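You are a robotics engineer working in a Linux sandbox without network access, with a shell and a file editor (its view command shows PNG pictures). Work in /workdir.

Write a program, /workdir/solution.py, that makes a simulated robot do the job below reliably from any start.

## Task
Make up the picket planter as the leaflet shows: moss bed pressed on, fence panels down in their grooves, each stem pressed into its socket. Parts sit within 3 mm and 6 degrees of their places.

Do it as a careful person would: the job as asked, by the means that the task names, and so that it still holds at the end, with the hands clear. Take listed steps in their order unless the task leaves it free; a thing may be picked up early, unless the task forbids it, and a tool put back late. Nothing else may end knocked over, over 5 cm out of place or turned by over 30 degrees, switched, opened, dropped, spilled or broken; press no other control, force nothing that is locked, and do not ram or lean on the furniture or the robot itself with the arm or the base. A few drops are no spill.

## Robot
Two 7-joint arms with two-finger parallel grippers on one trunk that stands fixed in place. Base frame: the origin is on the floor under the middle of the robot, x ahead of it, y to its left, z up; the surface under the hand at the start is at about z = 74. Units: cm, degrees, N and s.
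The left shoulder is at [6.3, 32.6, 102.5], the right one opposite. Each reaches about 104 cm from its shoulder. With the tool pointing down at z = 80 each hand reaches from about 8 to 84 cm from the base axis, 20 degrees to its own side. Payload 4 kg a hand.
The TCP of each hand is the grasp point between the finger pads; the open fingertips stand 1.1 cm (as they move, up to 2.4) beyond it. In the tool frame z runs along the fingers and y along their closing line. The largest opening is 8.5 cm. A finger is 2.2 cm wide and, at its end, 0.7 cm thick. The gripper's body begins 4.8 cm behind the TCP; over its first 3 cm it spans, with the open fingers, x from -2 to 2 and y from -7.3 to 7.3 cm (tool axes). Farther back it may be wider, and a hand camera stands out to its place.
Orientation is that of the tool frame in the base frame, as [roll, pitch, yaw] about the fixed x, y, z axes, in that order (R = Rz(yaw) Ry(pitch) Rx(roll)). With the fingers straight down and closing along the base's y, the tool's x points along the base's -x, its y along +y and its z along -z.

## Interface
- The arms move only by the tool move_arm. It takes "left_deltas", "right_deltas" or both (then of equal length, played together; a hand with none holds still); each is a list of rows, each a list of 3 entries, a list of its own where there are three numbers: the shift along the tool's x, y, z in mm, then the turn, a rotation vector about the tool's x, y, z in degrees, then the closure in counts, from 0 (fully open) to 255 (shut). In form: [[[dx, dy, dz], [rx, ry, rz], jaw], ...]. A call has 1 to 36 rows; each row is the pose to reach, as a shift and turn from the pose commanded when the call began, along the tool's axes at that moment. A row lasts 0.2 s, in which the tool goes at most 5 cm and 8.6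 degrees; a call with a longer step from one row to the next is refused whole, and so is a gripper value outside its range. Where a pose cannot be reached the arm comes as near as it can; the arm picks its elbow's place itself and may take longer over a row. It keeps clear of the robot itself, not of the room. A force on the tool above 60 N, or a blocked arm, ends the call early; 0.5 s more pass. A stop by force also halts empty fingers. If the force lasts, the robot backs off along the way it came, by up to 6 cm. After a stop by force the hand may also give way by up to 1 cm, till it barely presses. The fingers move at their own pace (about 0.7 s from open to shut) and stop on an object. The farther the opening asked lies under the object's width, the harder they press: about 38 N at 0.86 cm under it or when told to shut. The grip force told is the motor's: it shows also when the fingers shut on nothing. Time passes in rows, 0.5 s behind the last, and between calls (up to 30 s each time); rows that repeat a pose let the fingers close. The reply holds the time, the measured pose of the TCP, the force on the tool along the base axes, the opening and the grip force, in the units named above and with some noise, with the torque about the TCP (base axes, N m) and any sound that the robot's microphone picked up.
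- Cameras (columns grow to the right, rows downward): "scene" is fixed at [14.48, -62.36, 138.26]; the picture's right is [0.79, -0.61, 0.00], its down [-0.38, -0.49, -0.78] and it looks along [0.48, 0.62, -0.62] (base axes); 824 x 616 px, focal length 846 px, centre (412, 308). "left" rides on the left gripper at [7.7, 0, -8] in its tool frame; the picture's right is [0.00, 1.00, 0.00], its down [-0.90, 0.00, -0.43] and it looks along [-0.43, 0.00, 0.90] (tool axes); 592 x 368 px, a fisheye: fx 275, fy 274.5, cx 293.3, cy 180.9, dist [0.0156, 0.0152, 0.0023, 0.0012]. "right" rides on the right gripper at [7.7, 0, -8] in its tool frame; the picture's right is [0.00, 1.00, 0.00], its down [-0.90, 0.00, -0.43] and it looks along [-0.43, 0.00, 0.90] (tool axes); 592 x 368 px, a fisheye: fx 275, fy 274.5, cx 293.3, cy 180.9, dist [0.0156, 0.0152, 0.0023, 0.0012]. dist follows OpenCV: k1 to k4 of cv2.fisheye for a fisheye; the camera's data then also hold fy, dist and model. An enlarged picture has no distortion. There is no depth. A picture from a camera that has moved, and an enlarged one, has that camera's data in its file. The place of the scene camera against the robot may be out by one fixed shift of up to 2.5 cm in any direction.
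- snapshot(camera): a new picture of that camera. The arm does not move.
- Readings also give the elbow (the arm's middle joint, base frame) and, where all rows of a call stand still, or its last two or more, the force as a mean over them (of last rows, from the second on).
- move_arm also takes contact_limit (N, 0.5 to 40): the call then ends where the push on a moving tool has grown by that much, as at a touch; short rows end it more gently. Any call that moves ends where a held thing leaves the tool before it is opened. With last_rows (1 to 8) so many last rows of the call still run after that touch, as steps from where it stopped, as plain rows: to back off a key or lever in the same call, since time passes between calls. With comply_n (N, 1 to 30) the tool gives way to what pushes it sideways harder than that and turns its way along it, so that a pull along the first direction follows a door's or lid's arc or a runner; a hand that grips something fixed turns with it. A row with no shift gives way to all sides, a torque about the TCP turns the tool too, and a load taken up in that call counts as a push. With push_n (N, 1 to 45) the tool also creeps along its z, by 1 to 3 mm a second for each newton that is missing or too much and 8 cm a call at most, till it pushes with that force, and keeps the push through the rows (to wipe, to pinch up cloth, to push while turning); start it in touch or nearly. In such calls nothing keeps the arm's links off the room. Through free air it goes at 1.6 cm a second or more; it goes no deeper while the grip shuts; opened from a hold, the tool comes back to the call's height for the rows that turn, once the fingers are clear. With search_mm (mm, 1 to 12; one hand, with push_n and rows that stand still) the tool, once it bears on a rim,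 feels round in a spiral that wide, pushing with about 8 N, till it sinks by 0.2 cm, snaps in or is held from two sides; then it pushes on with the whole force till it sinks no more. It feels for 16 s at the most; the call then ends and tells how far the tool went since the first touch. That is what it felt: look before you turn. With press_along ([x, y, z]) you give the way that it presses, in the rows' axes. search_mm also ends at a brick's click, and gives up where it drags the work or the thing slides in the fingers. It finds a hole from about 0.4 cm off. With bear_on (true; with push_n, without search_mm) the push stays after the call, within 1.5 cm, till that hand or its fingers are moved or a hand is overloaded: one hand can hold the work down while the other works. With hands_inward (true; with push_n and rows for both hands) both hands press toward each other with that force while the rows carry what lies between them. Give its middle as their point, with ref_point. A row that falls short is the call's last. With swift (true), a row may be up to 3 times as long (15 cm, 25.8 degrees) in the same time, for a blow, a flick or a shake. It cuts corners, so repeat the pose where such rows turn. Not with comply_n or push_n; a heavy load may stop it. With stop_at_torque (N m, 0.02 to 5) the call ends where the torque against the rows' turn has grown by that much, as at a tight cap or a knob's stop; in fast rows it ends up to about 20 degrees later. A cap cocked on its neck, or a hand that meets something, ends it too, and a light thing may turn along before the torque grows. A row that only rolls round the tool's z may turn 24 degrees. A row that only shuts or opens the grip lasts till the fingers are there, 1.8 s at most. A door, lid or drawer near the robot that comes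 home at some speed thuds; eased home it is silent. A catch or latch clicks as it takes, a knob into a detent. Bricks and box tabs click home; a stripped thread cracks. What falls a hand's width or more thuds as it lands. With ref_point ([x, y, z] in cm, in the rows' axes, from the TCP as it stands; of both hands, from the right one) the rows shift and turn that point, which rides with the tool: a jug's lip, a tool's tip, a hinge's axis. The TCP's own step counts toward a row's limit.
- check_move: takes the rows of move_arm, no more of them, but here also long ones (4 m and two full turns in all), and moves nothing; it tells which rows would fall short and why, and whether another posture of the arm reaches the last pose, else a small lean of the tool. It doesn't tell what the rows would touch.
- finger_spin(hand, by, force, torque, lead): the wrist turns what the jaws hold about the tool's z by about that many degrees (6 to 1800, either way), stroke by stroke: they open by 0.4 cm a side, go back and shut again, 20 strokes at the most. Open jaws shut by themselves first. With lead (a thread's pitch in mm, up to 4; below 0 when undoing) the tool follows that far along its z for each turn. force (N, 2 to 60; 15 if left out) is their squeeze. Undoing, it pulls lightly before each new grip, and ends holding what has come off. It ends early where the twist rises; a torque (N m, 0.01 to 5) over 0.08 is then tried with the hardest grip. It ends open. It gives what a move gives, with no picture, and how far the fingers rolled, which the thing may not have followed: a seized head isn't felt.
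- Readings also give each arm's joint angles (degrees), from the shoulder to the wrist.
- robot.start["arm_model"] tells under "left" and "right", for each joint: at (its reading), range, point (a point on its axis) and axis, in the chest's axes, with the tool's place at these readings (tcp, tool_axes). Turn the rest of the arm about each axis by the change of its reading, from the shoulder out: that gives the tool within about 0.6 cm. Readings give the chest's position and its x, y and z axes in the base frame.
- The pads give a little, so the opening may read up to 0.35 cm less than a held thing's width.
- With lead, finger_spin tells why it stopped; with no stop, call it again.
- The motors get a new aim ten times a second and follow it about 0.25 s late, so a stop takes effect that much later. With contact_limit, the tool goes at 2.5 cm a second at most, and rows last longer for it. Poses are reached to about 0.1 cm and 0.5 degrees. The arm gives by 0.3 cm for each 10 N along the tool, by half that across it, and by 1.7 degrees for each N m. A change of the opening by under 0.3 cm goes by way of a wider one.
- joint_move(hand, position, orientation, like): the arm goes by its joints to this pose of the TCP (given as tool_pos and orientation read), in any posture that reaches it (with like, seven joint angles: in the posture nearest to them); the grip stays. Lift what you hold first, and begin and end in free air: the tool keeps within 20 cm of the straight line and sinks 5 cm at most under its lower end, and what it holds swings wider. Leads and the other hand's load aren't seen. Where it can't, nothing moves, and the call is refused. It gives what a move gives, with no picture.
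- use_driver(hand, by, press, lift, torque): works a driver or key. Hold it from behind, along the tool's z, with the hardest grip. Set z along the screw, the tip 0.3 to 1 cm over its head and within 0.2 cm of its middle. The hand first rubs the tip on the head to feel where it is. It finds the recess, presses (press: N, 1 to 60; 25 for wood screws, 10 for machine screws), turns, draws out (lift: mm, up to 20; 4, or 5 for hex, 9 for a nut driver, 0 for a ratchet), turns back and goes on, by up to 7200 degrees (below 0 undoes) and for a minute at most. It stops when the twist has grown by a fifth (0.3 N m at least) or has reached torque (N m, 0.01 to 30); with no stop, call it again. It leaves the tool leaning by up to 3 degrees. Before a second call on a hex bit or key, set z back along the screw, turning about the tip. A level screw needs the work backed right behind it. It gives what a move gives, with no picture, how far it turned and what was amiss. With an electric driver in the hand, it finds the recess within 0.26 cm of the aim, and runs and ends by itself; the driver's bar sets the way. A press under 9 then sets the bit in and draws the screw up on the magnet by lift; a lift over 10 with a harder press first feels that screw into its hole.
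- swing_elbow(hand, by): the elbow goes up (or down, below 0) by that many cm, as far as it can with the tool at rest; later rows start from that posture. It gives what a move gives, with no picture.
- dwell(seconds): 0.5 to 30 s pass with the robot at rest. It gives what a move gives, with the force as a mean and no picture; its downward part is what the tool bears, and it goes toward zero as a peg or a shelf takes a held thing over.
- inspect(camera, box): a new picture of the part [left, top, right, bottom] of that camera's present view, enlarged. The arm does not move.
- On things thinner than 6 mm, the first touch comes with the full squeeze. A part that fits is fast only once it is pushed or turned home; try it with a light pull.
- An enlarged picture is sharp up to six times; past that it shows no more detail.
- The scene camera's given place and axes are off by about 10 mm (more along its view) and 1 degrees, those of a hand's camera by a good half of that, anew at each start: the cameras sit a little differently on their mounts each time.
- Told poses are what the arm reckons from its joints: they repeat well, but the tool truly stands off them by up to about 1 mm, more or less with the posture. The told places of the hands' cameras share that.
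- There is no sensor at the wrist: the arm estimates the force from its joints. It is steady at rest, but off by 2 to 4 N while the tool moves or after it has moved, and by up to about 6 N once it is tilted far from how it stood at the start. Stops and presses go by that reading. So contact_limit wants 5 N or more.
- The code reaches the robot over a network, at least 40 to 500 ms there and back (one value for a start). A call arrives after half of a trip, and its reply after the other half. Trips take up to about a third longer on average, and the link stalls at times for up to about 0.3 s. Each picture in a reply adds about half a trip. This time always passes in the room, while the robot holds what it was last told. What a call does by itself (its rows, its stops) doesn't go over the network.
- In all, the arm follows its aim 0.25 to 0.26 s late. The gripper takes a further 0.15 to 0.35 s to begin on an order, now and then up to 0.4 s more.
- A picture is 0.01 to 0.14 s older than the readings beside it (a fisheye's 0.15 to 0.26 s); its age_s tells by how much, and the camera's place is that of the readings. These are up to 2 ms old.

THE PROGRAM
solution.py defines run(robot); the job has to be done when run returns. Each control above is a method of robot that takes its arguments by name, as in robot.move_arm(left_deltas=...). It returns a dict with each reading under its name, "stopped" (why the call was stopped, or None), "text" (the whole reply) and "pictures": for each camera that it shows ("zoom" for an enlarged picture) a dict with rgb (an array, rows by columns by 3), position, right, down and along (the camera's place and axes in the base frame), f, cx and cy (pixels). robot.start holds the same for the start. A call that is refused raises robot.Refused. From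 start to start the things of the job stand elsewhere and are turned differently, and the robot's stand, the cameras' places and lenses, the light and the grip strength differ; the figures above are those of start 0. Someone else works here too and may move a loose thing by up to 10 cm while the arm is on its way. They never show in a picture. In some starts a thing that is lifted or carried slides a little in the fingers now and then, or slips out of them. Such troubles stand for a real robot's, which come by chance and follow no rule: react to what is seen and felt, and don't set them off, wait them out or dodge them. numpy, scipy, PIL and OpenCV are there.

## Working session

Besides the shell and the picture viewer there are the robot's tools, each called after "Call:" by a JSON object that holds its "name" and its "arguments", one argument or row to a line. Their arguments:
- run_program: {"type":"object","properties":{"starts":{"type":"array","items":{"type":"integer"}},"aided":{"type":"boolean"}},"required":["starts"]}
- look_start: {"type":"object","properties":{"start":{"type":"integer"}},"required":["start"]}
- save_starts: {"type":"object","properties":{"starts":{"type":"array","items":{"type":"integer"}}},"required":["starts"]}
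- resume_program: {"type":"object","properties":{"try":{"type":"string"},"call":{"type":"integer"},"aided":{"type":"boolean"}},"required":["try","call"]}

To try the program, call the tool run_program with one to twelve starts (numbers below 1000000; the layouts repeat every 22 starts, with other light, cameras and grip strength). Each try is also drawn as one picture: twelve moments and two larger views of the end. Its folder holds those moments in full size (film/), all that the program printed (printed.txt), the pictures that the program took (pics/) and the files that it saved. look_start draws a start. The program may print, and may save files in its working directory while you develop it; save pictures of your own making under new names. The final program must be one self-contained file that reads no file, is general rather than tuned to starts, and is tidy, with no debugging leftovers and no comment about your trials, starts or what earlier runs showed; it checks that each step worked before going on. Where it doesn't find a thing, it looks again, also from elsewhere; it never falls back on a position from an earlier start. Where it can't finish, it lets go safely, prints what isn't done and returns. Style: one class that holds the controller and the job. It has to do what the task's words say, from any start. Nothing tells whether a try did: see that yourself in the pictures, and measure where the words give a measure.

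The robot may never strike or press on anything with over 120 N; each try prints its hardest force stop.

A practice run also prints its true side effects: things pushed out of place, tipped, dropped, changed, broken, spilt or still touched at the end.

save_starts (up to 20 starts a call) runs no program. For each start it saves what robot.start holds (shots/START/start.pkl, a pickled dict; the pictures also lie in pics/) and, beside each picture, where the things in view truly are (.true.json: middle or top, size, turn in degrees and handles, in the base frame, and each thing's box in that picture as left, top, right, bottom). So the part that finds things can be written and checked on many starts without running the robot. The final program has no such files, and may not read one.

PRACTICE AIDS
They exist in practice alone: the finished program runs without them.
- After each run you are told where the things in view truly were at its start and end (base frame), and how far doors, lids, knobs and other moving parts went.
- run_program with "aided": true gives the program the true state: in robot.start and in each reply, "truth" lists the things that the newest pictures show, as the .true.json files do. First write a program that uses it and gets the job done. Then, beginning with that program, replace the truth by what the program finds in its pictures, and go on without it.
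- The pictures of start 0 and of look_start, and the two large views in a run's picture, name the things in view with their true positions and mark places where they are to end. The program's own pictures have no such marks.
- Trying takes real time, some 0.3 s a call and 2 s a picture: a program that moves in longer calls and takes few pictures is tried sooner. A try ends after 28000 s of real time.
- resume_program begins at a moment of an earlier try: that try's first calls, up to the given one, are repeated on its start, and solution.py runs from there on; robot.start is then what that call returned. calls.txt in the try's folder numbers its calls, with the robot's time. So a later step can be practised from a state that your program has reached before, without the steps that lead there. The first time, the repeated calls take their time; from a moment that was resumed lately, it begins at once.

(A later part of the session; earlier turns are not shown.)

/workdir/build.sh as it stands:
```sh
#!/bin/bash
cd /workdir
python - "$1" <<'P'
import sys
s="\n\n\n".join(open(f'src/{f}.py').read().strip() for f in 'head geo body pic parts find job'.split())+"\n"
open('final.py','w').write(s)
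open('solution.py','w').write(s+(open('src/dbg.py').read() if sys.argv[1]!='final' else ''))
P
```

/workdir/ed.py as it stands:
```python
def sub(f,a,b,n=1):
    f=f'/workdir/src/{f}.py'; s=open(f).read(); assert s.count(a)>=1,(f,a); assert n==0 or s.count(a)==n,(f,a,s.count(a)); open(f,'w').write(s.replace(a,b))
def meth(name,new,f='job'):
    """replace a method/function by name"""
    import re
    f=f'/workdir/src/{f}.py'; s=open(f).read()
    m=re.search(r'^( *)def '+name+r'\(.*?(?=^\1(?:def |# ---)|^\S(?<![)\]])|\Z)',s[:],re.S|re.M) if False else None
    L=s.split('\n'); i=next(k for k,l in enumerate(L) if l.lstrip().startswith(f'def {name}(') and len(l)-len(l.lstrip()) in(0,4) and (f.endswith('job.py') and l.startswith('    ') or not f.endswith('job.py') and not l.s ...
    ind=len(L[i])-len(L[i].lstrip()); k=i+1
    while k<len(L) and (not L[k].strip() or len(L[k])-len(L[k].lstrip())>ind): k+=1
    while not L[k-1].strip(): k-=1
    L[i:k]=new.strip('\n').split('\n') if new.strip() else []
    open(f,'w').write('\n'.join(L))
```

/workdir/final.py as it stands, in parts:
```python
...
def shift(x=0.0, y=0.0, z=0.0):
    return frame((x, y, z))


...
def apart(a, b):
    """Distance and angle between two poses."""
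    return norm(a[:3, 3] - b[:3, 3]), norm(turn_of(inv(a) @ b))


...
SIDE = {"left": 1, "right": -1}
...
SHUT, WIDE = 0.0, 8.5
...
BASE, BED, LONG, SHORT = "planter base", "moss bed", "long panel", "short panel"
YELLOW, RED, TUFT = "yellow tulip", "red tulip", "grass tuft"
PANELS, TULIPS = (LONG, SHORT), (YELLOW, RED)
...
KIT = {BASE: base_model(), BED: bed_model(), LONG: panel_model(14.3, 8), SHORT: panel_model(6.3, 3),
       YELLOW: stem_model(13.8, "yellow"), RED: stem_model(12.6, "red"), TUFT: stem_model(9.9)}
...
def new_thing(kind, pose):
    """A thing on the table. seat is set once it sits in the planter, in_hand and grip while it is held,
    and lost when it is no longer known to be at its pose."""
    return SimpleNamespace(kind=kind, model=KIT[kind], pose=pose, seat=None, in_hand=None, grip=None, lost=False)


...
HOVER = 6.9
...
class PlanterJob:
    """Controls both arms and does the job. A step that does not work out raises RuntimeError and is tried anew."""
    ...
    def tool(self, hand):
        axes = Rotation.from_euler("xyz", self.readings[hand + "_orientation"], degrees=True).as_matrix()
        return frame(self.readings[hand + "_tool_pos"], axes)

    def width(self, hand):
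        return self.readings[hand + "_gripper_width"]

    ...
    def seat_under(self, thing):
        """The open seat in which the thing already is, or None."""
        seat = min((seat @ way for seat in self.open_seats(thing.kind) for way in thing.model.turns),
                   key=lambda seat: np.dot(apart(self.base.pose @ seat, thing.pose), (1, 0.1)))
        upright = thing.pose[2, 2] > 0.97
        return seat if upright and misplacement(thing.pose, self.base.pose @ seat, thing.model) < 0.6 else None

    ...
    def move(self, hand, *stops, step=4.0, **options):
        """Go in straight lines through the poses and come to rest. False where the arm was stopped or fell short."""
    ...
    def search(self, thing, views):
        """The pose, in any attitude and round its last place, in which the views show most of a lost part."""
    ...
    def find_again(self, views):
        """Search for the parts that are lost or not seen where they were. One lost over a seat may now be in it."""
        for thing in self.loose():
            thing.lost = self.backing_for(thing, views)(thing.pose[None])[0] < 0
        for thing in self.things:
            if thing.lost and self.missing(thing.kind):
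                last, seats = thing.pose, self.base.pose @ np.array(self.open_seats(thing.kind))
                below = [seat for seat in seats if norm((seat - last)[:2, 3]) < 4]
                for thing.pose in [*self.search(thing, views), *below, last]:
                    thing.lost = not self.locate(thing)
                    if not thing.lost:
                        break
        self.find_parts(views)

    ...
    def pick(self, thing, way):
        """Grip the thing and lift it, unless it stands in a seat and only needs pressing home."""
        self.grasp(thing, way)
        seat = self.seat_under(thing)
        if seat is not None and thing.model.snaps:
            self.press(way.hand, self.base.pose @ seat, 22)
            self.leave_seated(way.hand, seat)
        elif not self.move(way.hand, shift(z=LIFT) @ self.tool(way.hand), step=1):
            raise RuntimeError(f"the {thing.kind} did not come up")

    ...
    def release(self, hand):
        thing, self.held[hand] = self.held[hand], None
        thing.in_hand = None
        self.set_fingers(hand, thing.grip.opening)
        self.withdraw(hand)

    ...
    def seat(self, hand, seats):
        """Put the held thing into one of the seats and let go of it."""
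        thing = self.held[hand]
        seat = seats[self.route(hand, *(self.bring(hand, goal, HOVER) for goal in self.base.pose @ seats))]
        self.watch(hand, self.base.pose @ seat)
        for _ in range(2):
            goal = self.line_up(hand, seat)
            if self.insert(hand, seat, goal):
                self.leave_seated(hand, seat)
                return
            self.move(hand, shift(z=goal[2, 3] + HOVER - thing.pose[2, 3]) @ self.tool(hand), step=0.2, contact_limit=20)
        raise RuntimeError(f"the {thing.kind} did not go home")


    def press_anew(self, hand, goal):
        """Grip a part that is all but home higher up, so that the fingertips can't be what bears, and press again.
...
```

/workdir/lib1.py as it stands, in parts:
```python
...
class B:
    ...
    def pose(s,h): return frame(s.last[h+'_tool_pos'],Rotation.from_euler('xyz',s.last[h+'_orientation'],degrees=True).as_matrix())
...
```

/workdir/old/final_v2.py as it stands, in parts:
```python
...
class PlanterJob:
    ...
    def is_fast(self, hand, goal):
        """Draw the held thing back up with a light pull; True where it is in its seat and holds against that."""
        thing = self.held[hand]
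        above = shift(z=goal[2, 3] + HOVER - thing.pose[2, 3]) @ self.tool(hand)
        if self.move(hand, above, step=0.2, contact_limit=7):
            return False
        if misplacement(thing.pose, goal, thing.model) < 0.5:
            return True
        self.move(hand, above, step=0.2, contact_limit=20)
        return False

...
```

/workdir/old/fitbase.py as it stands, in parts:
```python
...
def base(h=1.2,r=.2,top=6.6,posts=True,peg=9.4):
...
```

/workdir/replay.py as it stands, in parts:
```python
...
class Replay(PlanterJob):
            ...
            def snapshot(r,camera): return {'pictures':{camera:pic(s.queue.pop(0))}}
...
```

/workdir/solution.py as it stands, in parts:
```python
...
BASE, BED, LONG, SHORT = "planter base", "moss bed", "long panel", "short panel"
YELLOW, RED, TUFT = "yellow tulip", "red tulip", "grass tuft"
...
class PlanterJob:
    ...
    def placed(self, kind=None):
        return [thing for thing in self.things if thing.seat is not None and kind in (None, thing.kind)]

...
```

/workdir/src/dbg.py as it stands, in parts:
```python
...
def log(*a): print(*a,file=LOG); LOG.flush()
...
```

```bash
cd /workdir && python - <<'P'
from ed import *
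sub('job','''            self.move(hand, shift(z=goal[2, 3] + HOVER - thing.pose[2, 3]) @ self.tool(hand), step=0.2, contact_limit=20)
        raise RuntimeError(f"the {thing.kind} did not go home")

''','''            above = shift(z=goal[2, 3] + HOVER - thing.pose[2, 3]) @ self.tool(hand)
            self.move(hand, above, step=0.2, contact_limit=20)
        raise RuntimeError(f"the {thing.kind} did not go home")
''')
P
./build.sh final && awk 'length>120' solution.py; sed -n 1487,1552p final.py; cat >> solution.py <<'P'


def run(robot):
    robot.start['pictures']={h:robot.snapshot(camera=h)['pictures'][h] for h in SIDE}
    j=PlanterJob(robot); h='right'
    def show(w):
        t=robot.snapshot(camera='left')['truth']; t=t['things'] if isinstance(t,dict) else t
        print(w,[x['centre'] for x in t if 'tuft' in x['name']],j.readings[h+'_tool_pos'],j.readings[h+'_contact_force'],j.width(h),j.heard)
    th=new_thing(TUFT,shift(62.05,-12.07,78.95)); th.in_hand=inv(j.tool(h))@th.pose
    th.grip=KIT[TUFT].grips[4]; th.width=1.29; j.held[h]=th; j.opening[h]=SHUT
    j.base=new_thing(BASE,shift(62,-5,75.2)); j.things=[j.base,th]
    show('before')
    j.press_anew(h,shift(62.05,-12.07,78.8)); show('after')
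    j.release(h); show('released')
P
```

```text
        return goal

    def insert(self, hand, seat, goal):
        """Put the lined-up thing in. A panel is seen to run in both grooves; the other parts are heard to snap."""
        thing, model = self.held[hand], self.held[hand].model
        self.heard = ""
        if not model.snaps:
            self.move(hand, self.bring(hand, goal, model.entry - 1.6), step=0.15, contact_limit=6)
            goal = self.measure(hand, seat, False)
            if misplacement(thing.pose, shift(z=model.entry - 1.6) @ goal, model) > 0.5:
                return False
        for force in (13, 22) if model.snaps else (6, 10):
            self.press(hand, goal, force)
            if "snap" in self.heard if model.snaps else thing.pose[2, 3] < goal[2, 3] + 0.2:
                return True
        all_but_home = model.snaps and misplacement(thing.pose, shift(z=0.2) @ goal, model) < 0.6
        if all_but_home:
            self.press_anew(hand, goal)
        return all_but_home

    def seat(self, hand, seats):
        """Put the held thing into one of the seats and let go of it."""
        thing = self.held[hand]
        seat = seats[self.route(hand, *(self.bring(hand, goal, HOVER) for goal in self.base.pose @ seats))]
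        self.watch(hand, self.base.pose @ seat)
        for _ in range(2):
            goal = self.line_up(hand, seat)
            if self.insert(hand, seat, goal):
                self.leave_seated(hand, seat)
                return
            above = shift(z=goal[2, 3] + HOVER - thing.pose[2, 3]) @ self.tool(hand)
            self.move(hand, above, step=0.2, contact_limit=20)
        raise RuntimeError(f"the {thing.kind} did not go home")

    def press_anew(self, hand, goal):
        """Grip a part that is all but home higher up, so that the fingertips can't be what bears, and press again.

        It is never pulled back: a stem that sticks in its socket would lift the bed.
        """
        thing, tool = self.held[hand], self.tool(hand)
        pose = thing.pose
        self.set_fingers(hand, thing.grip.opening)
        for rise in (1.5, 0.2 + max(0.1, pose[2, 3] - goal[2, 3])):
            self.move(hand, shift(z=rise) @ tool)
        thing.in_hand = inv(self.tool(hand)) @ pose
        self.set_fingers(hand, SHUT)
        self.press(hand, goal, 22)
        if "snap" not in self.heard:
            self.release(hand)
            self.lose(thing, "was not heard to snap in")

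    def press(self, hand, goal, force):
        """Push the held thing down to its seat, till it resists by that force, and ease off."""
        model, idle = self.held[hand].model, self.readings[hand + "_contact_force"][2]
        rise = min(0.6, self.held[hand].pose[2, 3] - goal[2, 3])
        if self.move(hand, self.bring(hand, goal, rise), step=0.25, contact_limit=force):
            beyond = 0.05 * force if model.snaps else 0.1
            self.move(hand, self.bring(hand, goal, -beyond), step=0.07, contact_limit=force)
        surplus = self.readings[hand + "_contact_force"][2] - idle - 3
        if surplus > 0:
            self.move(hand, shift(z=0.03 * surplus) @ self.tool(hand))

    # ------------------------------------------------------------ the steps

    def prepare(self):
        for hand in SIDE:
```

Call:
{"name": "resume_program", "arguments": {
  "try": "027_start124",
  "call": 308,
  "aided": true
}}

```text
start 124: the program ran to its end; ended at 760 s after 14 calls; force stops 0; side effects: none; picture: runs/032_start124/film.png
truly, at the start (base frame, cm): long fence panel middle [63.0, 35.5, 78.1], turned 0.0 degrees; long fence panel middle [63.0, 31.3, 78.1], turned 0.0 degrees; long fence panel middle [63.0, 27.1, 78.1], turned 0.0 degrees; long fence panel middle [63.0, 22.9, 78.1], turned 0.0 degrees; short fence panel middle [63.0, 18.7, 78.1], turned 0.0 degrees; short fence panel middle [63.0, 14.5, 78.1], turned 0.0 degrees; moss bed middle [73.5, -5.0, 76.9], turned -90.0 degrees; red tulip middle [68.0, -29.5, 81.7], turned -90.0 degrees; grass tuft middle [87.1, -18.8, 75.1], turned 119.0 degrees; yellow tulip middle [68.0, -36.0, 82.3], turned -90.0 degrees; yellow tulip middle [57.5, -42.5, 82.3], turned -90.0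 degrees; grass tuft middle [53.1, -6.1, 76.3], turned -157.0 degrees; red tulip middle [57.5, -36.0, 81.7], turned -90.0 degrees; planter base middle [62.0, -5.0, 79.0], turned -90.0 degrees; planter kit board middle [66.0, -5.0, 75.4], turned -90.0 degrees
truly, at the end (base frame, cm): long fence panel middle [58.5, -12.6, 79.7], turned -90.0 degrees; long fence panel middle [58.5, 2.6, 79.7], turned -90.0 degrees; long fence panel middle [65.7, -12.5, 79.7], turned -90.0 degrees; long fence panel middle [65.7, 2.7, 79.7], turned -90.0 degrees; short fence panel middle [62.1, -20.2, 79.7], turned 0.0 degrees; short fence panel middle [62.0, 10.2, 79.7], turned 1.0 degrees; moss bed middle [62.1, -5.0, 78.5], turned -90.0 degrees; red tulip middle [68.0, -29.5, 81.7], turned -90.0 degrees; grass tuft middle [87.1, -18.8, 75.1], turned 119.0 degrees; yellow tulip middle [62.1, -7.3, 85.7], turned -71.0 degrees; yellow tulip middle [62.1, -2.6, 85.7], turned -89.0 degrees; grass tuft middle [62.1, -12.0, 83.8], turned -179.0 degrees; red tulip middle [57.5, -36.0, 81.7], turned -90.0 degrees; planter base middle [62.1, -5.0, 79.0], turned -90.0 degrees; planter kit board middle [66.0, -5.0, 75.4], turned -90.0 degrees; planter leaflet middle [100.6, -4.5, 87.3], turned -87.0 degrees
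before [[87.1, -18.8, 75.1], [62.1, -12.0, 84.0]] [62.1, -13.61, 82.83] [-2.8, -2.2, 11.8] 1.29 
after [[87.1, -18.8, 75.1], [62.1, -12.0, 83.8]] [62.15, -13.63, 82.92] [-5.2, -2.6, 9.3] 1.29 heard: snap
released [[87.1, -18.8, 75.1], [62.1, -12.0, 83.8]] [62.22, -17.67, 87.96] [0.1, -0.4, -0.8] 2.97 heard: snap
```

```bash
cd /workdir && ./build.sh && cat >> solution.py <<'P'

KIT[TUFT].grips=[g._replace(tool=shift(z=-0.5)@g.tool) if g.firm else g for g in KIT[TUFT].grips]
class Deaf(Dbg):
    deaf=set()
    def press(s,hand,goal,force):
        th=s.held[hand]; super().press(hand,goal,force)
        if th.kind in (BED,RED) or th.kind==YELLOW and not s.placed(YELLOW): s.heard=''
    def press_anew(s,hand,goal): log('  ANEW',s.held[hand].pose[2,3]-goal[2,3]); super().press_anew(hand,goal)
Dbg=Deaf
P
```

```text
(no output)
```

Call:
{"name": "run_program", "arguments": {
  "starts": [124,30,41,52],
  "aided": true
}}

```text
start 124: the program ran to its end; ended at 1323 s after 680 calls; force stops 0; side effects: none; picture: runs/033_start124/film.png
truly, at the start (base frame, cm): long fence panel middle [63.0, 35.5, 78.1], turned 0.0 degrees; long fence panel middle [63.0, 31.3, 78.1], turned 0.0 degrees; long fence panel middle [63.0, 27.1, 78.1], turned 0.0 degrees; long fence panel middle [63.0, 22.9, 78.1], turned 0.0 degrees; short fence panel middle [63.0, 18.7, 78.1], turned 0.0 degrees; short fence panel middle [63.0, 14.5, 78.1], turned 0.0 degrees; moss bed middle [73.5, -5.0, 76.9], turned -90.0 degrees; red tulip middle [68.0, -29.5, 81.7], turned -90.0 degrees; grass tuft middle [87.1, -18.8, 75.1], turned 119.0 degrees; yellow tulip middle [68.0, -36.0, 82.3], turned -90.0 degrees; yellow tulip middle [57.5, -42.5, 82.3], turned -90.0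 degrees; grass tuft middle [53.1, -6.1, 76.3], turned -157.0 degrees; red tulip middle [57.5, -36.0, 81.7], turned -90.0 degrees; planter base middle [62.0, -5.0, 79.0], turned -90.0 degrees; planter kit board middle [66.0, -5.0, 75.4], turned -90.0 degrees
truly, at the end (base frame, cm): long fence panel middle [58.4, -12.6, 79.7], turned -90.0 degrees; long fence panel middle [58.4, 2.7, 79.7], turned -90.0 degrees; long fence panel middle [65.6, -12.5, 79.7], turned -90.0 degrees; long fence panel middle [65.6, 2.7, 79.7], turned -90.0 degrees; short fence panel middle [62.0, -20.1, 79.7], turned 0.0 degrees; short fence panel middle [62.0, 10.2, 79.7], turned 0.0 degrees; moss bed middle [63.7, -45.7, 79.0], turned 18.0 degrees; red tulip middle [68.5, -29.2, 81.7], turned -79.0 degrees; grass tuft middle [87.1, -18.8, 75.1], turned 119.0 degrees; yellow tulip middle [63.6, -37.8, 78.9], turned 19.0 degrees; yellow tulip middle [57.5, -42.5, 82.3], turned -79.0 degrees; grass tuft middle [53.0, -6.0, 76.3], turned -157.0 degrees; red tulip middle [58.0, -36.5, 81.7], turned -79.0 degrees
Setback: the moss bed was not heard to snap in.
Setback: the yellow tulip was not heard to snap in.
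Setback: the yellow tulip did not go home.
Setback: the yellow tulip could not be made out in the hand.
Setback: the right hand did not get through.
Setback: the yellow tulip did not go home.
Setback: the yellow tulip could not be made out in the hand.
Setback: the yellow tulip did not go home.
Setback: the yellow tulip did not go home.
Setback: the yellow tulip could not be made out in the hand.
Setback: the right hand did not get through.
Setback: the right hand did not get through.
Not done: 2 x yellow tulip, 2 x grass tuft, 2 x red tulip

start 30: the program ran to its end; ended at 3120 s after 1305 calls; force stops 0; side effects: none; picture: runs/033_start30/film.png
truly, at the start (base frame, cm): long fence panel middle [43.0, 30.5, 78.1], turned 0.0 degrees; long fence panel middle [43.0, 26.3, 78.1], turned 0.0 degrees; long fence panel middle [43.0, 22.1, 78.1], turned 0.0 degrees; long fence panel middle [43.0, 17.9, 78.1], turned 0.0 degrees; short fence panel middle [43.0, 13.7, 78.1], turned 0.0 degrees; short fence panel middle [43.0, 9.5, 78.1], turned 0.0 degrees; moss bed middle [61.5, -9.4, 76.9], turned 82.0 degrees; red tulip middle [48.0, -34.5, 81.7], turned -90.0 degrees; grass tuft middle [34.0, -31.7, 76.3], turned 1.0 degrees; yellow tulip middle [48.0, -41.0, 82.3], turned -90.0 degrees; yellow tulip middle [37.5, -47.5, 82.3], turned -90.0 degrees; grass tuft middle [32.8, -38.8, 76.3], turned -146.0 degrees; red tulip middle [37.5, -41.0, 81.7], turned -90.0 degrees; planter base middle [42.0, -10.0, 79.0], turned -90.0 degrees; planter kit board middle [46.0, -10.0, 75.4], turned -90.0 degrees
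truly, at the end (base frame, cm): long fence panel middle [38.4, -2.5, 79.7], turned -90.0 degrees; long fence panel middle [38.4, -17.6, 79.7], turned -90.0 degrees; long fence panel middle [45.7, -2.4, 79.7], turned -90.0 degrees; long fence panel middle [45.6, -17.7, 79.7], turned -90.0 degrees; short fence panel middle [42.0, 5.2, 79.7], turned 0.0 degrees; short fence panel middle [42.1, -25.2, 79.7], turned 0.0 degrees; moss bed middle [42.1, -10.0, 78.5], turned 90.0 degrees; red tulip middle [42.1, -21.8, 85.1], turned -96.0 degrees; grass tuft middle [34.0, -31.8, 76.3], turned 1.0 degrees; yellow tulip middle [42.1, -12.3, 85.7], turned -94.0 degrees; yellow tulip middle [42.1, -7.6, 85.7], turned -90.0 degrees; grass tuft middle [32.8, -38.8, 76.3], turned -146.0 degrees; red tulip middle [42.1, 1.7, 85.1], turned -82.0 degrees
Setback: the moss bed was not heard to snap in.
Setback: the yellow tulip was not heard to snap in.
Setback: no grass tuft can be taken.
Setback: no grass tuft can be taken.
Setback: the red tulip was not heard to snap in.
Setback: no grass tuft can be taken.
Setback: no grass tuft can be taken.
Setback: the red tulip was not heard to snap in.
Setback: no grass tuft can be taken.
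Setback: no grass tuft can be taken.
Setback: no grass tuft can be taken.
Setback: no grass tuft can be taken.
Setback: no grass tuft can be taken.
Setback: no grass tuft can be taken.
Setback: no grass tuft can be taken.
Setback: no grass tuft can be taken.
Setback: no grass tuft can be taken.
Not done: 2 x grass tuft

start 41: the program ran to its end; ended at 2524 s after 1247 calls; force stops 0; side effects: none; picture: runs/033_start41/film.png
truly, at the start (base frame, cm): long fence panel middle [53.0, 40.5, 78.1], turned 0.0 degrees; long fence panel middle [53.0, 36.3, 78.1], turned 0.0 degrees; long fence panel middle [53.0, 32.1, 78.1], turned 0.0 degrees; long fence panel middle [53.0, 27.9, 78.1], turned 0.0 degrees; short fence panel middle [53.0, 23.7, 78.1], turned 0.0 degrees; short fence panel middle [53.0, 19.5, 78.1], turned 0.0 degrees; moss bed middle [64.8, 5.7, 76.9], turned 108.0 degrees; red tulip middle [58.0, -24.5, 81.7], turned -90.0 degrees; grass tuft middle [41.0, -14.2, 76.3], turned -10.0 degrees; yellow tulip middle [58.0, -31.0, 82.3], turned -90.0 degrees; yellow tulip middle [47.5, -37.5, 82.3], turned -90.0 degrees; grass tuft middle [75.2, -15.4, 75.1], turned -34.0 degrees; red tulip middle [47.5, -31.0, 81.7], turned -90.0 degrees; planter base middle [52.0, 0.0, 79.0], turned -90.0 degrees; planter kit board middle [56.0, 0.0, 75.4], turned -90.0 degrees
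truly, at the end (base frame, cm): long fence panel middle [56.6, 8.0, 79.7], turned 139.0 degrees; long fence panel middle [68.1, -2.0, 79.7], turned -41.0 degrees; long fence panel middle [61.4, 13.4, 79.7], turned -41.0 degrees; long fence panel middle [72.8, 3.4, 79.7], turned -41.0 degrees; short fence panel middle [53.4, 15.7, 79.7], turned 49.0 degrees; short fence panel middle [76.2, -4.4, 79.7], turned 49.0 degrees; moss bed middle [54.4, 12.6, 90.6], turned 51.0 degrees; red tulip middle [64.0, 37.4, 76.2], turned 65.0 degrees; grass tuft middle [41.0, -14.2, 76.3], turned -10.0 degrees; yellow tulip middle [49.9, 6.9, 92.7], turned -144.0 degrees; yellow tulip middle [49.8, 6.8, 87.9], turned 162.0 degrees; grass tuft middle [75.2, -15.4, 75.1], turned -34.0 degrees; red tulip middle [55.3, -34.1, 77.3], turned -89.0 degrees
Setback: the moss bed was not heard to snap in.
Setback: the long panel slipped out of the fingers.
Setback: the yellow tulip was not heard to snap in.
Setback: no grass tuft can be taken.
Setback: no grass tuft can be taken.
Setback: the red tulip was not heard to snap in.
Setback: the red tulip is not where it was seen.
Setback: the red tulip is not where it was seen.
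Setback: no grass tuft can be taken.
Setback: no grass tuft can be taken.
Setback: the red tulip could not be made out in the hand.
Setback: the right hand did not get through.
Setback: the red tulip could not be made out in the hand.
Setback: the red tulip could not be made out in the hand.
Setback: the red tulip is not where it was seen.
Setback: the right hand did not get through.
Setback: the left hand did not get through.
Not done: 2 x grass tuft, 1 x red tulip

start 52: the program ran to its end; ended at 3110 s after 1302 calls; force stops 0; side effects: none; picture: runs/033_start52/film.png
truly, at the start (base frame, cm): long fence panel middle [43.0, 30.5, 78.1], turned 0.0 degrees; long fence panel middle [43.0, 26.3, 78.1], turned 0.0 degrees; long fence panel middle [43.0, 22.1, 78.1], turned 0.0 degrees; long fence panel middle [43.0, 17.9, 78.1], turned 0.0 degrees; short fence panel middle [43.0, 13.7, 78.1], turned 0.0 degrees; short fence panel middle [43.0, 9.5, 78.1], turned 0.0 degrees; moss bed middle [61.5, -9.4, 76.9], turned 82.0 degrees; red tulip middle [48.0, -34.5, 81.7], turned -90.0 degrees; grass tuft middle [34.0, -31.7, 76.3], turned 1.0 degrees; yellow tulip middle [48.0, -41.0, 82.3], turned -90.0 degrees; yellow tulip middle [37.5, -47.5, 82.3], turned -90.0 degrees; grass tuft middle [32.8, -38.8, 76.3], turned -146.0 degrees; red tulip middle [37.5, -41.0, 81.7], turned -90.0 degrees; planter base middle [42.0, -10.0, 79.0], turned -90.0 degrees; planter kit board middle [46.0, -10.0, 75.4], turned -90.0 degrees; planter leaflet middle [80.0, -16.0, 87.3], turned -85.0 degrees
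truly, at the end (base frame, cm): long fence panel middle [38.4, -2.2, 79.7], turned 90.0 degrees; long fence panel middle [38.3, -17.4, 79.7], turned 90.0 degrees; long fence panel middle [45.6, -2.2, 79.7], turned 90.0 degrees; long fence panel middle [45.5, -17.5, 79.7], turned -90.0 degrees; short fence panel middle [41.9, 5.4, 79.7], turned 0.0 degrees; short fence panel middle [41.9, -25.0, 79.7], turned 1.0 degrees; moss bed middle [41.9, -9.8, 78.5], turned 90.0 degrees; red tulip middle [41.9, 2.0, 85.2], turned -83.0 degrees; grass tuft middle [34.0, -31.7, 76.3], turned 1.0 degrees; yellow tulip middle [41.9, -12.1, 85.7], turned -87.0 degrees; yellow tulip middle [41.9, -7.5, 85.7], turned -90.0 degrees; grass tuft middle [32.8, -38.8, 76.3], turned -146.0 degrees; red tulip middle [41.9, -21.5, 85.1], turned -94.0 degrees
Setback: the moss bed was not heard to snap in.
Setback: the yellow tulip was not heard to snap in.
Setback: no grass tuft can be taken.
Setback: no grass tuft can be taken.
Setback: the red tulip was not heard to snap in.
Setback: no grass tuft can be taken.
Setback: no grass tuft can be taken.
Setback: the red tulip was not heard to snap in.
Setback: no grass tuft can be taken.
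Setback: no grass tuft can be taken.
Setback: no grass tuft can be taken.
Setback: no grass tuft can be taken.
Setback: no grass tuft can be taken.
Setback: no grass tuft can be taken.
Setback: no grass tuft can be taken.
Setback: no grass tuft can be taken.
Setback: no grass tuft can be taken.
Not done: 2 x grass tuft
```

```bash
cd /workdir && cp old/final_v2.py solution.py; for r in 124 41 30 52; do echo "#### $r"; grep -v "scan\|  aim\|joints allow\|^parts" runs/033_start$r/log.txt | sed 's/the force on the tool changed by as much as was asked; the commanded pose now lies on the row.s line, as far along as the tool got/CONTACT/g' | awk '/ANEW/{p=14} p>0{print substr($0,1,170); p--} ' | grep -v "move r True\|move l True\|move_arm None \['heard: snap" | head -$([ $r = 124 ] && echo 32 || echo 48); done
```

```text
#### 124
  ANEW 0.07102684834532624
   shut 4.99 [0.1, 0.1, 2.1]
  pressed left [-0.   0.   1.6] z [ 0.01 -0.42 -0.91] 
!!  RuntimeError('the moss bed was not heard to snap in') call 101 view 23
  search [24, 33] 1 [0.67] moss bed [62.2  -4.94 78.47] yaw 0.5 tilt 0.8 true d=[-0.2  -0.06  0.03] yaw -90.0 tilt 0
  fit [34, 35] r [0.72 0.95] moved [0.32 0.88] moss bed [62.03 -4.89 78.73] yaw 0.3 tilt 0.2 true d=[-0.03 -0.11 -0.23] yaw -90.0 tilt 0 1.0s
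  fit [36, 37] r [0.81 0.83] moved [0.38 0.14] planter base [62.03 -4.76 78.97] yaw 0.1 tilt 0.0 true d=[-0.03 -0.24  0.03] yaw -90.0 tilt 0 0.2s
== moss bed call 152 t=282.1 cpu 19
  pick right merit 98.2 at [-0.   -6.    3.09] w 5 cost 8.0 z [-0.  0. -1.] x [-0.01  1.    0.  ] call 154
  fit [38] r [0.9] moved [0.12 0.03] moss bed [62.   -4.77 78.73] yaw 0.3 tilt 0.2 true d=[ 0.   -0.23 -0.23] yaw -90.0 tilt 0 0.2s
   shut 4.99 [0.7, 1.2, 1.1]
  got 4.99
   #160 move_arm stopped in row 21 (right hand): CONTACT ["stopped in row 21 (right hand): CONTACT"]
  ANEW -0.009036871752968523
   shut 2.65 [-1.4, -1.2, -0.3]
  pressed right [ 0.   -2.35  3.6 ] z [ 0.01  0.01 -1.  ] 
!!  RuntimeError('the yellow tulip was not heard to snap in') call 327 view 71
  search [72, 81] 1 [0.12] yellow tulip [63.67 -7.2  86.43] yaw -39.8 tilt 15.4 true d=[-1.57 -0.2  -0.73] yaw -88.0 tilt 0
  fit [82, 83] r [0.66 0.4 ] moved [0.51 3.61] yellow tulip [63.75 -7.15 86.21] yaw -40.9 tilt 18.4 true d=[-1.65 -0.25 -0.51] yaw -88.0 tilt 0 1.8s
  fit [84, 85] r [0.64 0.78] moved [0.29 0.05] planter base [62.01 -4.74 78.99] yaw 0.2 tilt 0.0 true d=[-0.01 -0.26  0.01] yaw -90.0 tilt 0 0.4s
== yellow tulip call 377 t=793.7 cpu 54
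  fit [86, 87] r [0.46 0.62] moved [0.31 2.73] yellow tulip [63.67 -7.18 86.07] yaw -43.2 tilt 17.6 true d=[-1.57 -0.22 -0.37] yaw -88.0 tilt 0 0.2s
  pick right merit 120.3 at [ 0.   0.  13.2] w 2.52 cost -40.0 z [ 0.3   0.03 -0.95] x [ 0.71 -0.67  0.21] call 383
  fit [88] r [0.75] moved [0.29 8.98] yellow tulip [63.77 -7.21 86.07] yaw -34.2 tilt 17.6 true d=[-1.67 -0.19 -0.37] yaw -88.0 tilt 0 0.4s
   shut 2.81 [-0.7, -1.7, 0.2]
  got 2.81
#### 41
  ANEW 0.2036127997654944
   shut 5.0 [0.8, 0.8, 0.1]
  pressed left [0.  0.  1.6] z [ 0.  0. -1.] 
!!  RuntimeError('the moss bed was not heard to snap in') call 99 view 21
  search [22, 31] 1 [0.67] moss bed [52.08  0.28 78.4 ] yaw 1.0 tilt 0.8 true d=[-0.08 -0.18  0.1 ] yaw 90.0 tilt 0
  fit [32, 33] l [0.67 0.97] moved [0.37 1.24] moss bed [52.08  0.21 78.76] yaw 0.2 tilt 0.3 true d=[-0.08 -0.11 -0.26] yaw 90.0 tilt 0 1.0s
  fit [34, 35] l [0.75 0.56] moved [0.12 0.16] planter base [52.06  0.15 78.98] yaw 0.4 tilt 0.0 true d=[-0.06 -0.05  0.02] yaw -90.0 tilt 0 0.2s
== moss bed call 150 t=292.3 cpu 19
  fit [36, 37] l [0.79 0.97] moved [0.13 0.67] moss bed [52.12  0.13 78.69] yaw 0.2 tilt 0.6 true d=[-0.12 -0.03 -0.19] yaw 90.0 tilt 0 0.2s
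  pick left merit 98.3 at [-0.    3.6   3.09] w 5 cost 0.8 z [ 0.01  0.   -1.  ] x [-0.  1.  0.] call 157
  fit [38] l [0.93] moved [0.13 0.01] moss bed [52.    0.17 78.69] yaw 0.2 tilt 0.6 true d=[-0.   -0.07 -0.19] yaw 90.0 tilt 0 0.3s
   shut 5.0 [2.6, -0.8, 1.9]
  got 5.0
  ANEW -0.1926171210575376
   shut 2.63 [0.4, 0.7, -1.0]
  pressed right [ 0.   -2.35  3.6 ] z [ 0.02 -0.01 -1.  ] 
!!  RuntimeError('the yellow tulip was not heard to snap in') call 412 view 96
  search [97, 106] 1 [0.09] yellow tulip [51.49  0.51 86.75] yaw 36.0 tilt 30.8 true d=[ 0.51 -2.81 -1.05] yaw -86.0 tilt 0
  fit [107, 108] l [0.3  0.31] moved [0.49 3.18] yellow tulip [51.4   0.61 86.43] yaw 38.6 tilt 31.2 true d=[ 0.6  -2.91 -0.73] yaw -86.0 tilt 0 2.1s
  fit [109, 110] r [0.76 0.57] moved [0.21 7.9 ] yellow tulip [52.15 -2.3  85.65] yaw -7.7 tilt 0.4 true d=[-0.15  0.    0.05] yaw -86.0 tilt 0 2.2s
  fit [111, 112] r [0.8  0.63] moved [0.08 0.04] planter base [52.12  0.09 78.99] yaw 0.2 tilt 0.0 true d=[-0.12  0.01  0.01] yaw -90.0 tilt 0 0.6s
== yellow tulip call 467 t=973.6 cpu 81
  fit [113, 114] r [0.58 0.66] moved [0.17 2.36] yellow tulip [52.13 -2.35 85.75] yaw -9.9 tilt 0.6 true d=[-0.13  0.05 -0.05] yaw -86.0 tilt 0 0.4s
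  pick right merit 133.0 at [ 0.   0.  13.2] w 2.52 cost -40.0 z [ 0.   -0.01 -1.  ] x [-0.34  0.94 -0.01] call 473
  fit [115] r [0.86] moved [0.07 0.51] yellow tulip [52.06 -2.35 85.75] yaw -10.4 tilt 0.6 true d=[-0.06  0.05 -0.05] yaw -86.0 tilt 0 0.6s
   shut 2.63 [-1.9, 0.0, -1.1]
  ANEW -0.3325501284234491
   shut 2.63 [0.3, 0.2, -0.6]
  pressed right [  0.   -11.75   3.6 ] z [ 0.02 -0.01 -1.  ] 
!!  RuntimeError('the red tulip was not heard to snap in') call 652 view 157
  search [158, 167] 1 [0.16] red tulip [ 52.11 -12.47  85.44] yaw 12.1 tilt 14.2 true d=[-0.01  0.77 -0.34] yaw -88.0 tilt 0
  fit [168, 169] r [0.66 0.38] moved [1.1  9.43] red tulip [ 51.96 -12.31  85.06] yaw 6.1 tilt 7.3 true d=[0.14 0.61 0.04] yaw -88.0 tilt 0 2.1s
  fit [170, 171] r [0.57 0.81] moved [0.15 0.05] planter base [52.2   0.08 78.98] yaw 0.2 tilt 0.0 true d=[-0.2   0.02  0.02] yaw -90.0 tilt 0 0.5s
== grass tuft call 703 t=1456.2 cpu 149
  fit [172, 173] r [0.78 0.82] moved [0.16 8.59] grass tuft [ 40.95 -14.24  76.36] yaw -99.7 tilt 83.3 true d=[ 0.05  0.04 -0.06] yaw -10.0 tilt 83 1.6s
  fit [174, 175] r [0.73 0.69] moved [0.15 4.4 ] grass tuft [ 75.14 -15.48  75.18] yaw 57.8 tilt 82.1 true d=[ 0.06  0.08 -0.08] yaw -34.0 tilt 83 1.7s
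  fit [176, 177] r [0.43 0.44] moved [0.29 2.07] red tulip [ 52.03 -12.44  85.11] yaw 7.8 tilt 8.4 true d=[ 0.07  0.74 -0.01] yaw -88.0 tilt 0 0.3s
!!  RuntimeError('the red tulip is not where it was seen') call 715 view 177
  search [178, 187] 1 [0.18] red tulip [ 52.24 -12.62  85.28] yaw 21.2 tilt 13.9 true d=[-0.14  0.92 -0.18] yaw -88.0 tilt 0
#### 30
  ANEW 0.07843998901165605
   shut 4.99 [1.8, 1.7, 1.2]
  pressed left [0.  0.  1.6] z [-0. -0. -1.] 
!!  RuntimeError('the moss bed was not heard to snap in') call 96 view 21
  search [22, 31] 1 [0.68] moss bed [42.09 -9.97 78.33] yaw -0.2 tilt 0.4 true d=[-0.09 -0.03  0.17] yaw 90.0 tilt 0
  fit [32, 33] r [0.83 0.8 ] moved [0.36 3.4 ] moss bed [42.15 -9.98 78.66] yaw 0.3 tilt 2.9 true d=[-0.15 -0.02 -0.16] yaw 90.0 tilt 0 1.0s
  fit [34, 35] r [0.84 0.79] moved [0.09 0.01] planter base [42.09 -9.99 78.96] yaw 0.1 tilt 0.0 true d=[-0.09 -0.01  0.04] yaw -90.0 tilt 0 0.2s
== moss bed call 146 t=334.7 cpu 19
  fit [36, 37] r [0.9  0.52] moved [0.21 2.95] moss bed [ 42.05 -10.02  78.56] yaw 0.2 tilt 0.1 true d=[-0.05  0.02 -0.06] yaw 90.0 tilt 0 0.1s
  pick left merit 98.3 at [-0.    3.6   3.09] w 5 cost 0.8 z [-0. -0. -1.] x [-0.  1. -0.] call 153
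  fit [38] l [0.77] moved [0.11 0.14] moss bed [42.06 -9.91 78.56] yaw 0.0 tilt 0.1 true d=[-0.06 -0.09 -0.06] yaw 90.0 tilt 0 0.3s
   shut 4.99 [0.1, -0.3, 0.7]
  got 4.99
  ANEW -0.10143577041594654
   shut 2.64 [-0.6, -1.6, 0.6]
  pressed right [-0.   -2.35  3.6 ] z [ 0.01 -0.   -1.  ] 
!!  RuntimeError('the yellow tulip was not heard to snap in') call 319 view 71
  search [72, 81] 1 [0.1] yellow tulip [ 43.45 -10.98  86.51] yaw 39.2 tilt 19.5 true d=[-1.35 -1.32 -0.81] yaw -89.0 tilt 1
  fit [82, 83] r [0.46 0.33] moved [0.65 4.14] yellow tulip [ 43.34 -10.61  86.1 ] yaw 42.5 tilt 22.1 true d=[-1.24 -1.69 -0.4 ] yaw -89.0 tilt 1 1.6s
  fit [84, 85] r [0.73 0.59] moved [0.16 0.67] yellow tulip [ 42.04 -12.3   85.7 ] yaw -0.3 tilt 0.5 true d=[ 0.06 -0.    0.  ] yaw -89.0 tilt 1 1.7s
  fit [86, 87] r [0.77 0.61] moved [0.06 0.11] planter base [ 42.05 -10.01  79.  ] yaw 0.0 tilt 0.0 true d=[ 0.05  0.01 -0.  ] yaw -90.0 tilt 0 0.4s
== yellow tulip call 373 t=915.5 cpu 57
  fit [88, 89] r [0.56 0.64] moved [0.04 4.84] yellow tulip [ 42.07 -12.3   85.72] yaw 4.6 tilt 0.7 true d=[ 0.03 -0.   -0.02] yaw -89.0 tilt 1 0.3s
  pick right merit 134.5 at [ 0.   0.  13.2] w 2.52 cost -40.0 z [ 0.   -0.01 -1.  ] x [ 1.    0.08 -0.  ] call 379
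  fit [90] r [0.64] moved [0.09 0.16] yellow tulip [ 42.16 -12.27  85.72] yaw 4.7 tilt 0.7 true d=[-0.06 -0.03 -0.02] yaw -89.0 tilt 1 0.5s
   shut 2.64 [0.0, -0.1, 0.4]
  ANEW -0.09068106893684558
   shut 2.52 [-0.6, -1.0, -0.7]
   #551 move_arm stopped in row 15 (right hand): CONTACT ["stopped in row 15 (right hand): CONTACT"]
   #551 move r False {'step': 0.07, 'contact_limit': 22} left [-0.02 -0.11 -1.01] 0.6 F [-1.7, -0.1, -1.2] w 2.52 
  pressed right [  0.   -11.75   3.6 ] z [ 0.    0.72 -0.7 ] 
!!  RuntimeError('the red tulip was not heard to snap in') call 553 view 132
  search [133, 142] 1 [0.18] red tulip [ 42.34 -22.7   85.67] yaw -123.0 tilt 17.9 true d=[-0.14  1.   -0.57] yaw -90.0 tilt 1
  fit [143, 144] r [0.42 0.47] moved [1.38 9.39] red tulip [ 42.84 -22.96  85.31] yaw -116.5 tilt 18.8 true d=[-0.64  1.26 -0.21] yaw -90.0 tilt 1 1.9s
  fit [145, 146] r [0.62 0.68] moved [ 0.24 10.72] red tulip [ 42.14 -21.67  84.98] yaw -10.5 tilt 1.3 true d=[ 0.06 -0.03  0.12] yaw -90.0 tilt 1 1.5s
  fit [147, 148] r [0.75 0.85] moved [0.15 0.02] planter base [42.03 -9.98 78.98] yaw 0.1 tilt 0.0 true d=[ 0.07 -0.02  0.02] yaw -90.0 tilt 0 0.6s
== grass tuft call 608 t=1494.0 cpu 123
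  fit [149, 150] r [0.83 0.84] moved [0.13 1.55] grass tuft [ 33.94 -31.74  76.27] yaw -89.8 tilt 84.2 true d=[0.06 0.04 0.03] yaw 1.0 tilt 83 1.6s
  fit [151, 152] r [0.75 0.81] moved [0.13 2.32] grass tuft [ 32.88 -38.84  76.25] yaw 122.8 tilt 84.3 true d=[-0.08  0.04  0.05] yaw -146.0 tilt 83 1.7s
  fit [153, 154] r [0.61 0.76] moved [0.17 0.89] red tulip [ 42.14 -21.67  85.13] yaw -10.4 tilt 1.2 true d=[ 0.06 -0.03 -0.03] yaw -90.0 tilt 1 0.3s
  ANEW -0.11387694649556579
   shut 2.64 [-0.7, -2.1, -0.1]
  pressed right [ 0.   11.75  3.6 ] z [-0.25  0.01 -0.97] 
!!  RuntimeError('the red tulip was not heard to snap in') call 780 view 194
  search [195, 204] 1 [0.21] red tulip [42.07  2.79 85.59] yaw -43.2 tilt 14.4 true d=[-0.07 -0.99 -0.49] yaw -89.0 tilt 0
  fit [205, 206] l [0.38 0.42] moved [1.12 7.67] red tulip [41.91  2.54 85.12] yaw -38.7 tilt 9.5 true d=[ 0.09 -0.74 -0.02] yaw -89.0 tilt 0 2.0s
  fit [207, 208] l [0.68 0.47] moved [0.29 5.65] red tulip [41.94  1.65 85.18] yaw 5.6 tilt 1.0 true d=[ 0.06  0.15 -0.08] yaw -89.0 tilt 0 2.3s
  fit [209, 210] r [0.71 0.77] moved [0.08 0.14] planter base [ 42.09 -10.03  78.99] yaw 0.2 tilt 0.0 true d=[0.01 0.03 0.01] yaw -90.0 tilt 0 0.4s
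#### 52
  ANEW 0.0579753482680303
   shut 5.0 [-2.8, 2.0, 1.6]
  pressed left [-0.   0.   1.6] z [ 0.    0.02 -1.  ] 
!!  RuntimeError('the moss bed was not heard to snap in') call 98 view 21
  search [22, 31] 1 [0.68] moss bed [ 42.17 -10.06  78.68] yaw -179.7 tilt 0.9 true d=[-0.17  0.06 -0.18] yaw 90.0 tilt 0
  fit [32, 33] r [0.82 0.88] moved [0.22 1.43] moss bed [ 42.   -10.01  78.52] yaw -179.8 tilt 1.1 true d=[-0.    0.01 -0.02] yaw 90.0 tilt 0 1.1s
  fit [34, 35] r [0.78 0.77] moved [0.17 0.15] planter base [41.89 -9.82 78.97] yaw 0.2 tilt 0.0 true d=[ 0.11 -0.18  0.03] yaw -90.0 tilt 0 0.3s
== moss bed call 149 t=345.7 cpu 19
  fit [36, 37] r [0.93 0.55] moved [0.25 1.06] moss bed [41.98 -9.87 78.71] yaw -179.9 tilt 0.1 true d=[ 0.02 -0.13 -0.21] yaw 90.0 tilt 0 0.2s
  pick left merit 98.3 at [-0.    3.6   3.09] w 5 cost 0.8 z [ 0.  0. -1.] x [ 0. -1. -0.] call 156
  fit [38] l [0.86] moved [0.3  0.02] moss bed [ 41.94 -10.16  78.71] yaw -179.9 tilt 0.1 true d=[ 0.06  0.16 -0.21] yaw 90.0 tilt 0 0.3s
   shut 5.0 [0.4, -0.3, 0.2]
  got 5.0
  ANEW -0.06227474692802559
   shut 2.65 [0.2, -0.2, 0.4]
  pressed right [ 0.   -2.35  3.6 ] z [ 0.02 -0.01 -1.  ] 
!!  RuntimeError('the yellow tulip was not heard to snap in') call 330 view 71
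  search [72, 81] 1 [0.16] yellow tulip [ 43.65 -13.16  85.94] yaw -83.3 tilt 17.5 true d=[-1.75  0.96 -0.24] yaw -88.0 tilt 0
  fit [82, 83] r [0.5  0.36] moved [0.69 5.3 ] yellow tulip [ 43.51 -12.7   85.92] yaw -79.4 tilt 20.0 true d=[-1.61  0.5  -0.22] yaw -88.0 tilt 0 2.1s
  fit [84, 85] r [0.7 0.5] moved [0.22 0.25] yellow tulip [ 41.79 -12.05  85.71] yaw 0.2 tilt 0.2 true d=[ 0.11 -0.15 -0.01] yaw -88.0 tilt 0 1.7s
  fit [86, 87] r [0.65 0.65] moved [0.21 0.05] planter base [41.88 -9.64 78.99] yaw -0.1 tilt 0.0 true d=[ 0.02 -0.26  0.01] yaw -90.0 tilt 0 0.4s
== yellow tulip call 384 t=946.3 cpu 59
  pick right merit 136.9 at [ 0.   0.  13.2] w 2.52 cost -40.0 z [ 0.  0. -1.] x [1. 0. 0.] call 386
  fit [88] r [0.84] moved [0.19 0.96] yellow tulip [ 41.92 -12.2   85.71] yaw -0.8 tilt 0.2 true d=[-0.02 -0.   -0.01] yaw -88.0 tilt 0 0.4s
   shut 2.65 [0.2, 0.2, -0.7]
  got 2.65
  ANEW -0.09302727429961521
   shut 2.65 [0.8, -0.7, -1.5]
  pressed right [-0.   11.75  3.6 ] z [ 0.23  0.15 -0.96] 
!!  RuntimeError('the red tulip was not heard to snap in') call 560 view 132
  search [133, 142] 1 [0.19] red tulip [42.16  2.64 85.79] yaw -45.4 tilt 14.2 true d=[-0.16 -0.74 -0.69] yaw -89.0 tilt 1
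  fit [143, 144] l [0.64 0.21] moved [ 2.26 13.87] red tulip [42.22  1.94 85.33] yaw -49.0 tilt 1.8 true d=[-0.22 -0.04 -0.23] yaw -89.0 tilt 1 2.3s
  fit [145, 146] l [0.65 0.6 ] moved [0.29 7.46] red tulip [41.71  1.82 85.1 ] yaw -7.5 tilt 0.7 true d=[ 0.29  0.08 -0.  ] yaw -89.0 tilt 1 2.1s
  fit [147, 148] r [0.56 0.77] moved [0.21 0.05] planter base [41.78 -9.61 78.99] yaw 0.0 tilt 0.0 true d=[ 0.12 -0.19  0.01] yaw -90.0 tilt 0 0.6s
== grass tuft call 616 t=1514.9 cpu 122
  fit [149, 150] r [0.8  0.78] moved [0.16 2.86] grass tuft [ 33.83 -31.6   76.31] yaw -89.2 tilt 83.4 true d=[ 0.17 -0.1  -0.01] yaw 1.0 tilt 83 1.9s
  fit [151, 152] r [0.76 0.83] moved [0.11 2.15] grass tuft [ 32.72 -38.71  76.36] yaw 123.7 tilt 82.8 true d=[ 0.08 -0.09 -0.06] yaw -146.0 tilt 83 1.6s
  fit [153, 154] l [0.72 0.53] moved [0.43 1.5 ] red tulip [42.07  1.95 85.07] yaw -6.0 tilt 0.5 true d=[-0.07 -0.05  0.03] yaw -89.0 tilt 1 0.3s
  pick right merit 134.2 at [-0.34  0.   11.95] w 2.52 cost -35.0 z [ 0.25 -0.02 -0.97] x [ 0.96 -0.1   0.25] call 632
  ANEW -0.10017327303361867
   shut 2.51 [0.4, -0.2, -2.7]
   #782 move_arm stopped in row 16 (right hand): CONTACT ["stopped in row 16 (right hand): CONTACT"]
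   #782 move r False {'step': 0.07, 'contact_limit': 22} left [-0.11 -0.11 -1.  ] 0.6 F [1.2, -0.1, -1.2] w 2.51 
  pressed right [  0.   -11.75   3.6 ] z [ 0.    0.5  -0.86] 
!!  RuntimeError('the red tulip was not heard to snap in') call 784 view 194
  search [195, 204] 1 [0.19] red tulip [ 41.95 -22.5   85.68] yaw -143.2 tilt 17.3 true d=[-0.05  1.   -0.58] yaw -90.0 tilt 1
  fit [205, 206] r [0.4  0.34] moved [0.32 0.57] red tulip [ 42.01 -22.74  85.48] yaw -142.8 tilt 17.0 true d=[-0.11  1.24 -0.38] yaw -90.0 tilt 1 2.1s
  fit [207, 208] r [0.82 0.48] moved [0.23 0.71] red tulip [ 41.77 -21.5   84.99] yaw -0.3 tilt 0.6 true d=[0.13 0.   0.11] yaw -90.0 tilt 1 1.9s
```

```bash
cd /workdir && python - <<'P'
from ed import *
sub('job','''                below = [seat for seat in seats if norm((seat - last)[:2, 3]) < 4]
                for thing.pose in [*self.search(thing, views), *below, last]:
''','''                entered = [seat for seat in seats if apart(seat, last)[0] < 1.2]
                below = [seat for seat in seats if norm((seat - last)[:2, 3]) < 4]
                for thing.pose in [*entered, *self.search(thing, views), *below, last]:
''')
sub('job','thing.model) < 0.6 else None','thing.model) < 0.9 else None')
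sub('job','''            self.press(way.hand, self.base.pose @ seat, 22)
''','''            self.press(way.hand, shift(z=(self.base.pose @ seat - thing.pose)[2, 3]) @ thing.pose, 22)
''')
P
./build.sh && awk 'length>120' final.py; cat >> solution.py <<'P'

class Deaf(Dbg):
    ready=False
    def prepare(s): super().prepare(); s.ready=True
    def open_seats(s,kind): return [] if s.ready and kind in PANELS else super().open_seats(kind)
    def grasp(s,thing,w):
        g=w.grip
        if thing.kind==TUFT and g.firm and thing.pose[2,2]<.7:
            d=0.5 if s.placed(TUFT) else 0.75
            w.grip=g._replace(tool=shift(z=-d)@g.tool); super().grasp(thing,w)
            thing.grip=g; thing.in_hand=thing.in_hand@shift(z=-d)
        else: super().grasp(thing,w)
    def press(s,hand,goal,force):
        th=s.held[hand]; super().press(hand,goal,force)
        if th.kind in TULIPS and not s.placed(th.kind): s.heard=''
    def press_anew(s,hand,goal): log('  ANEW',s.held[hand].pose[2,3]-goal[2,3]); super().press_anew(hand,goal)
TRIES=4
Dbg=Deaf
P
```

```text
(no output)
```

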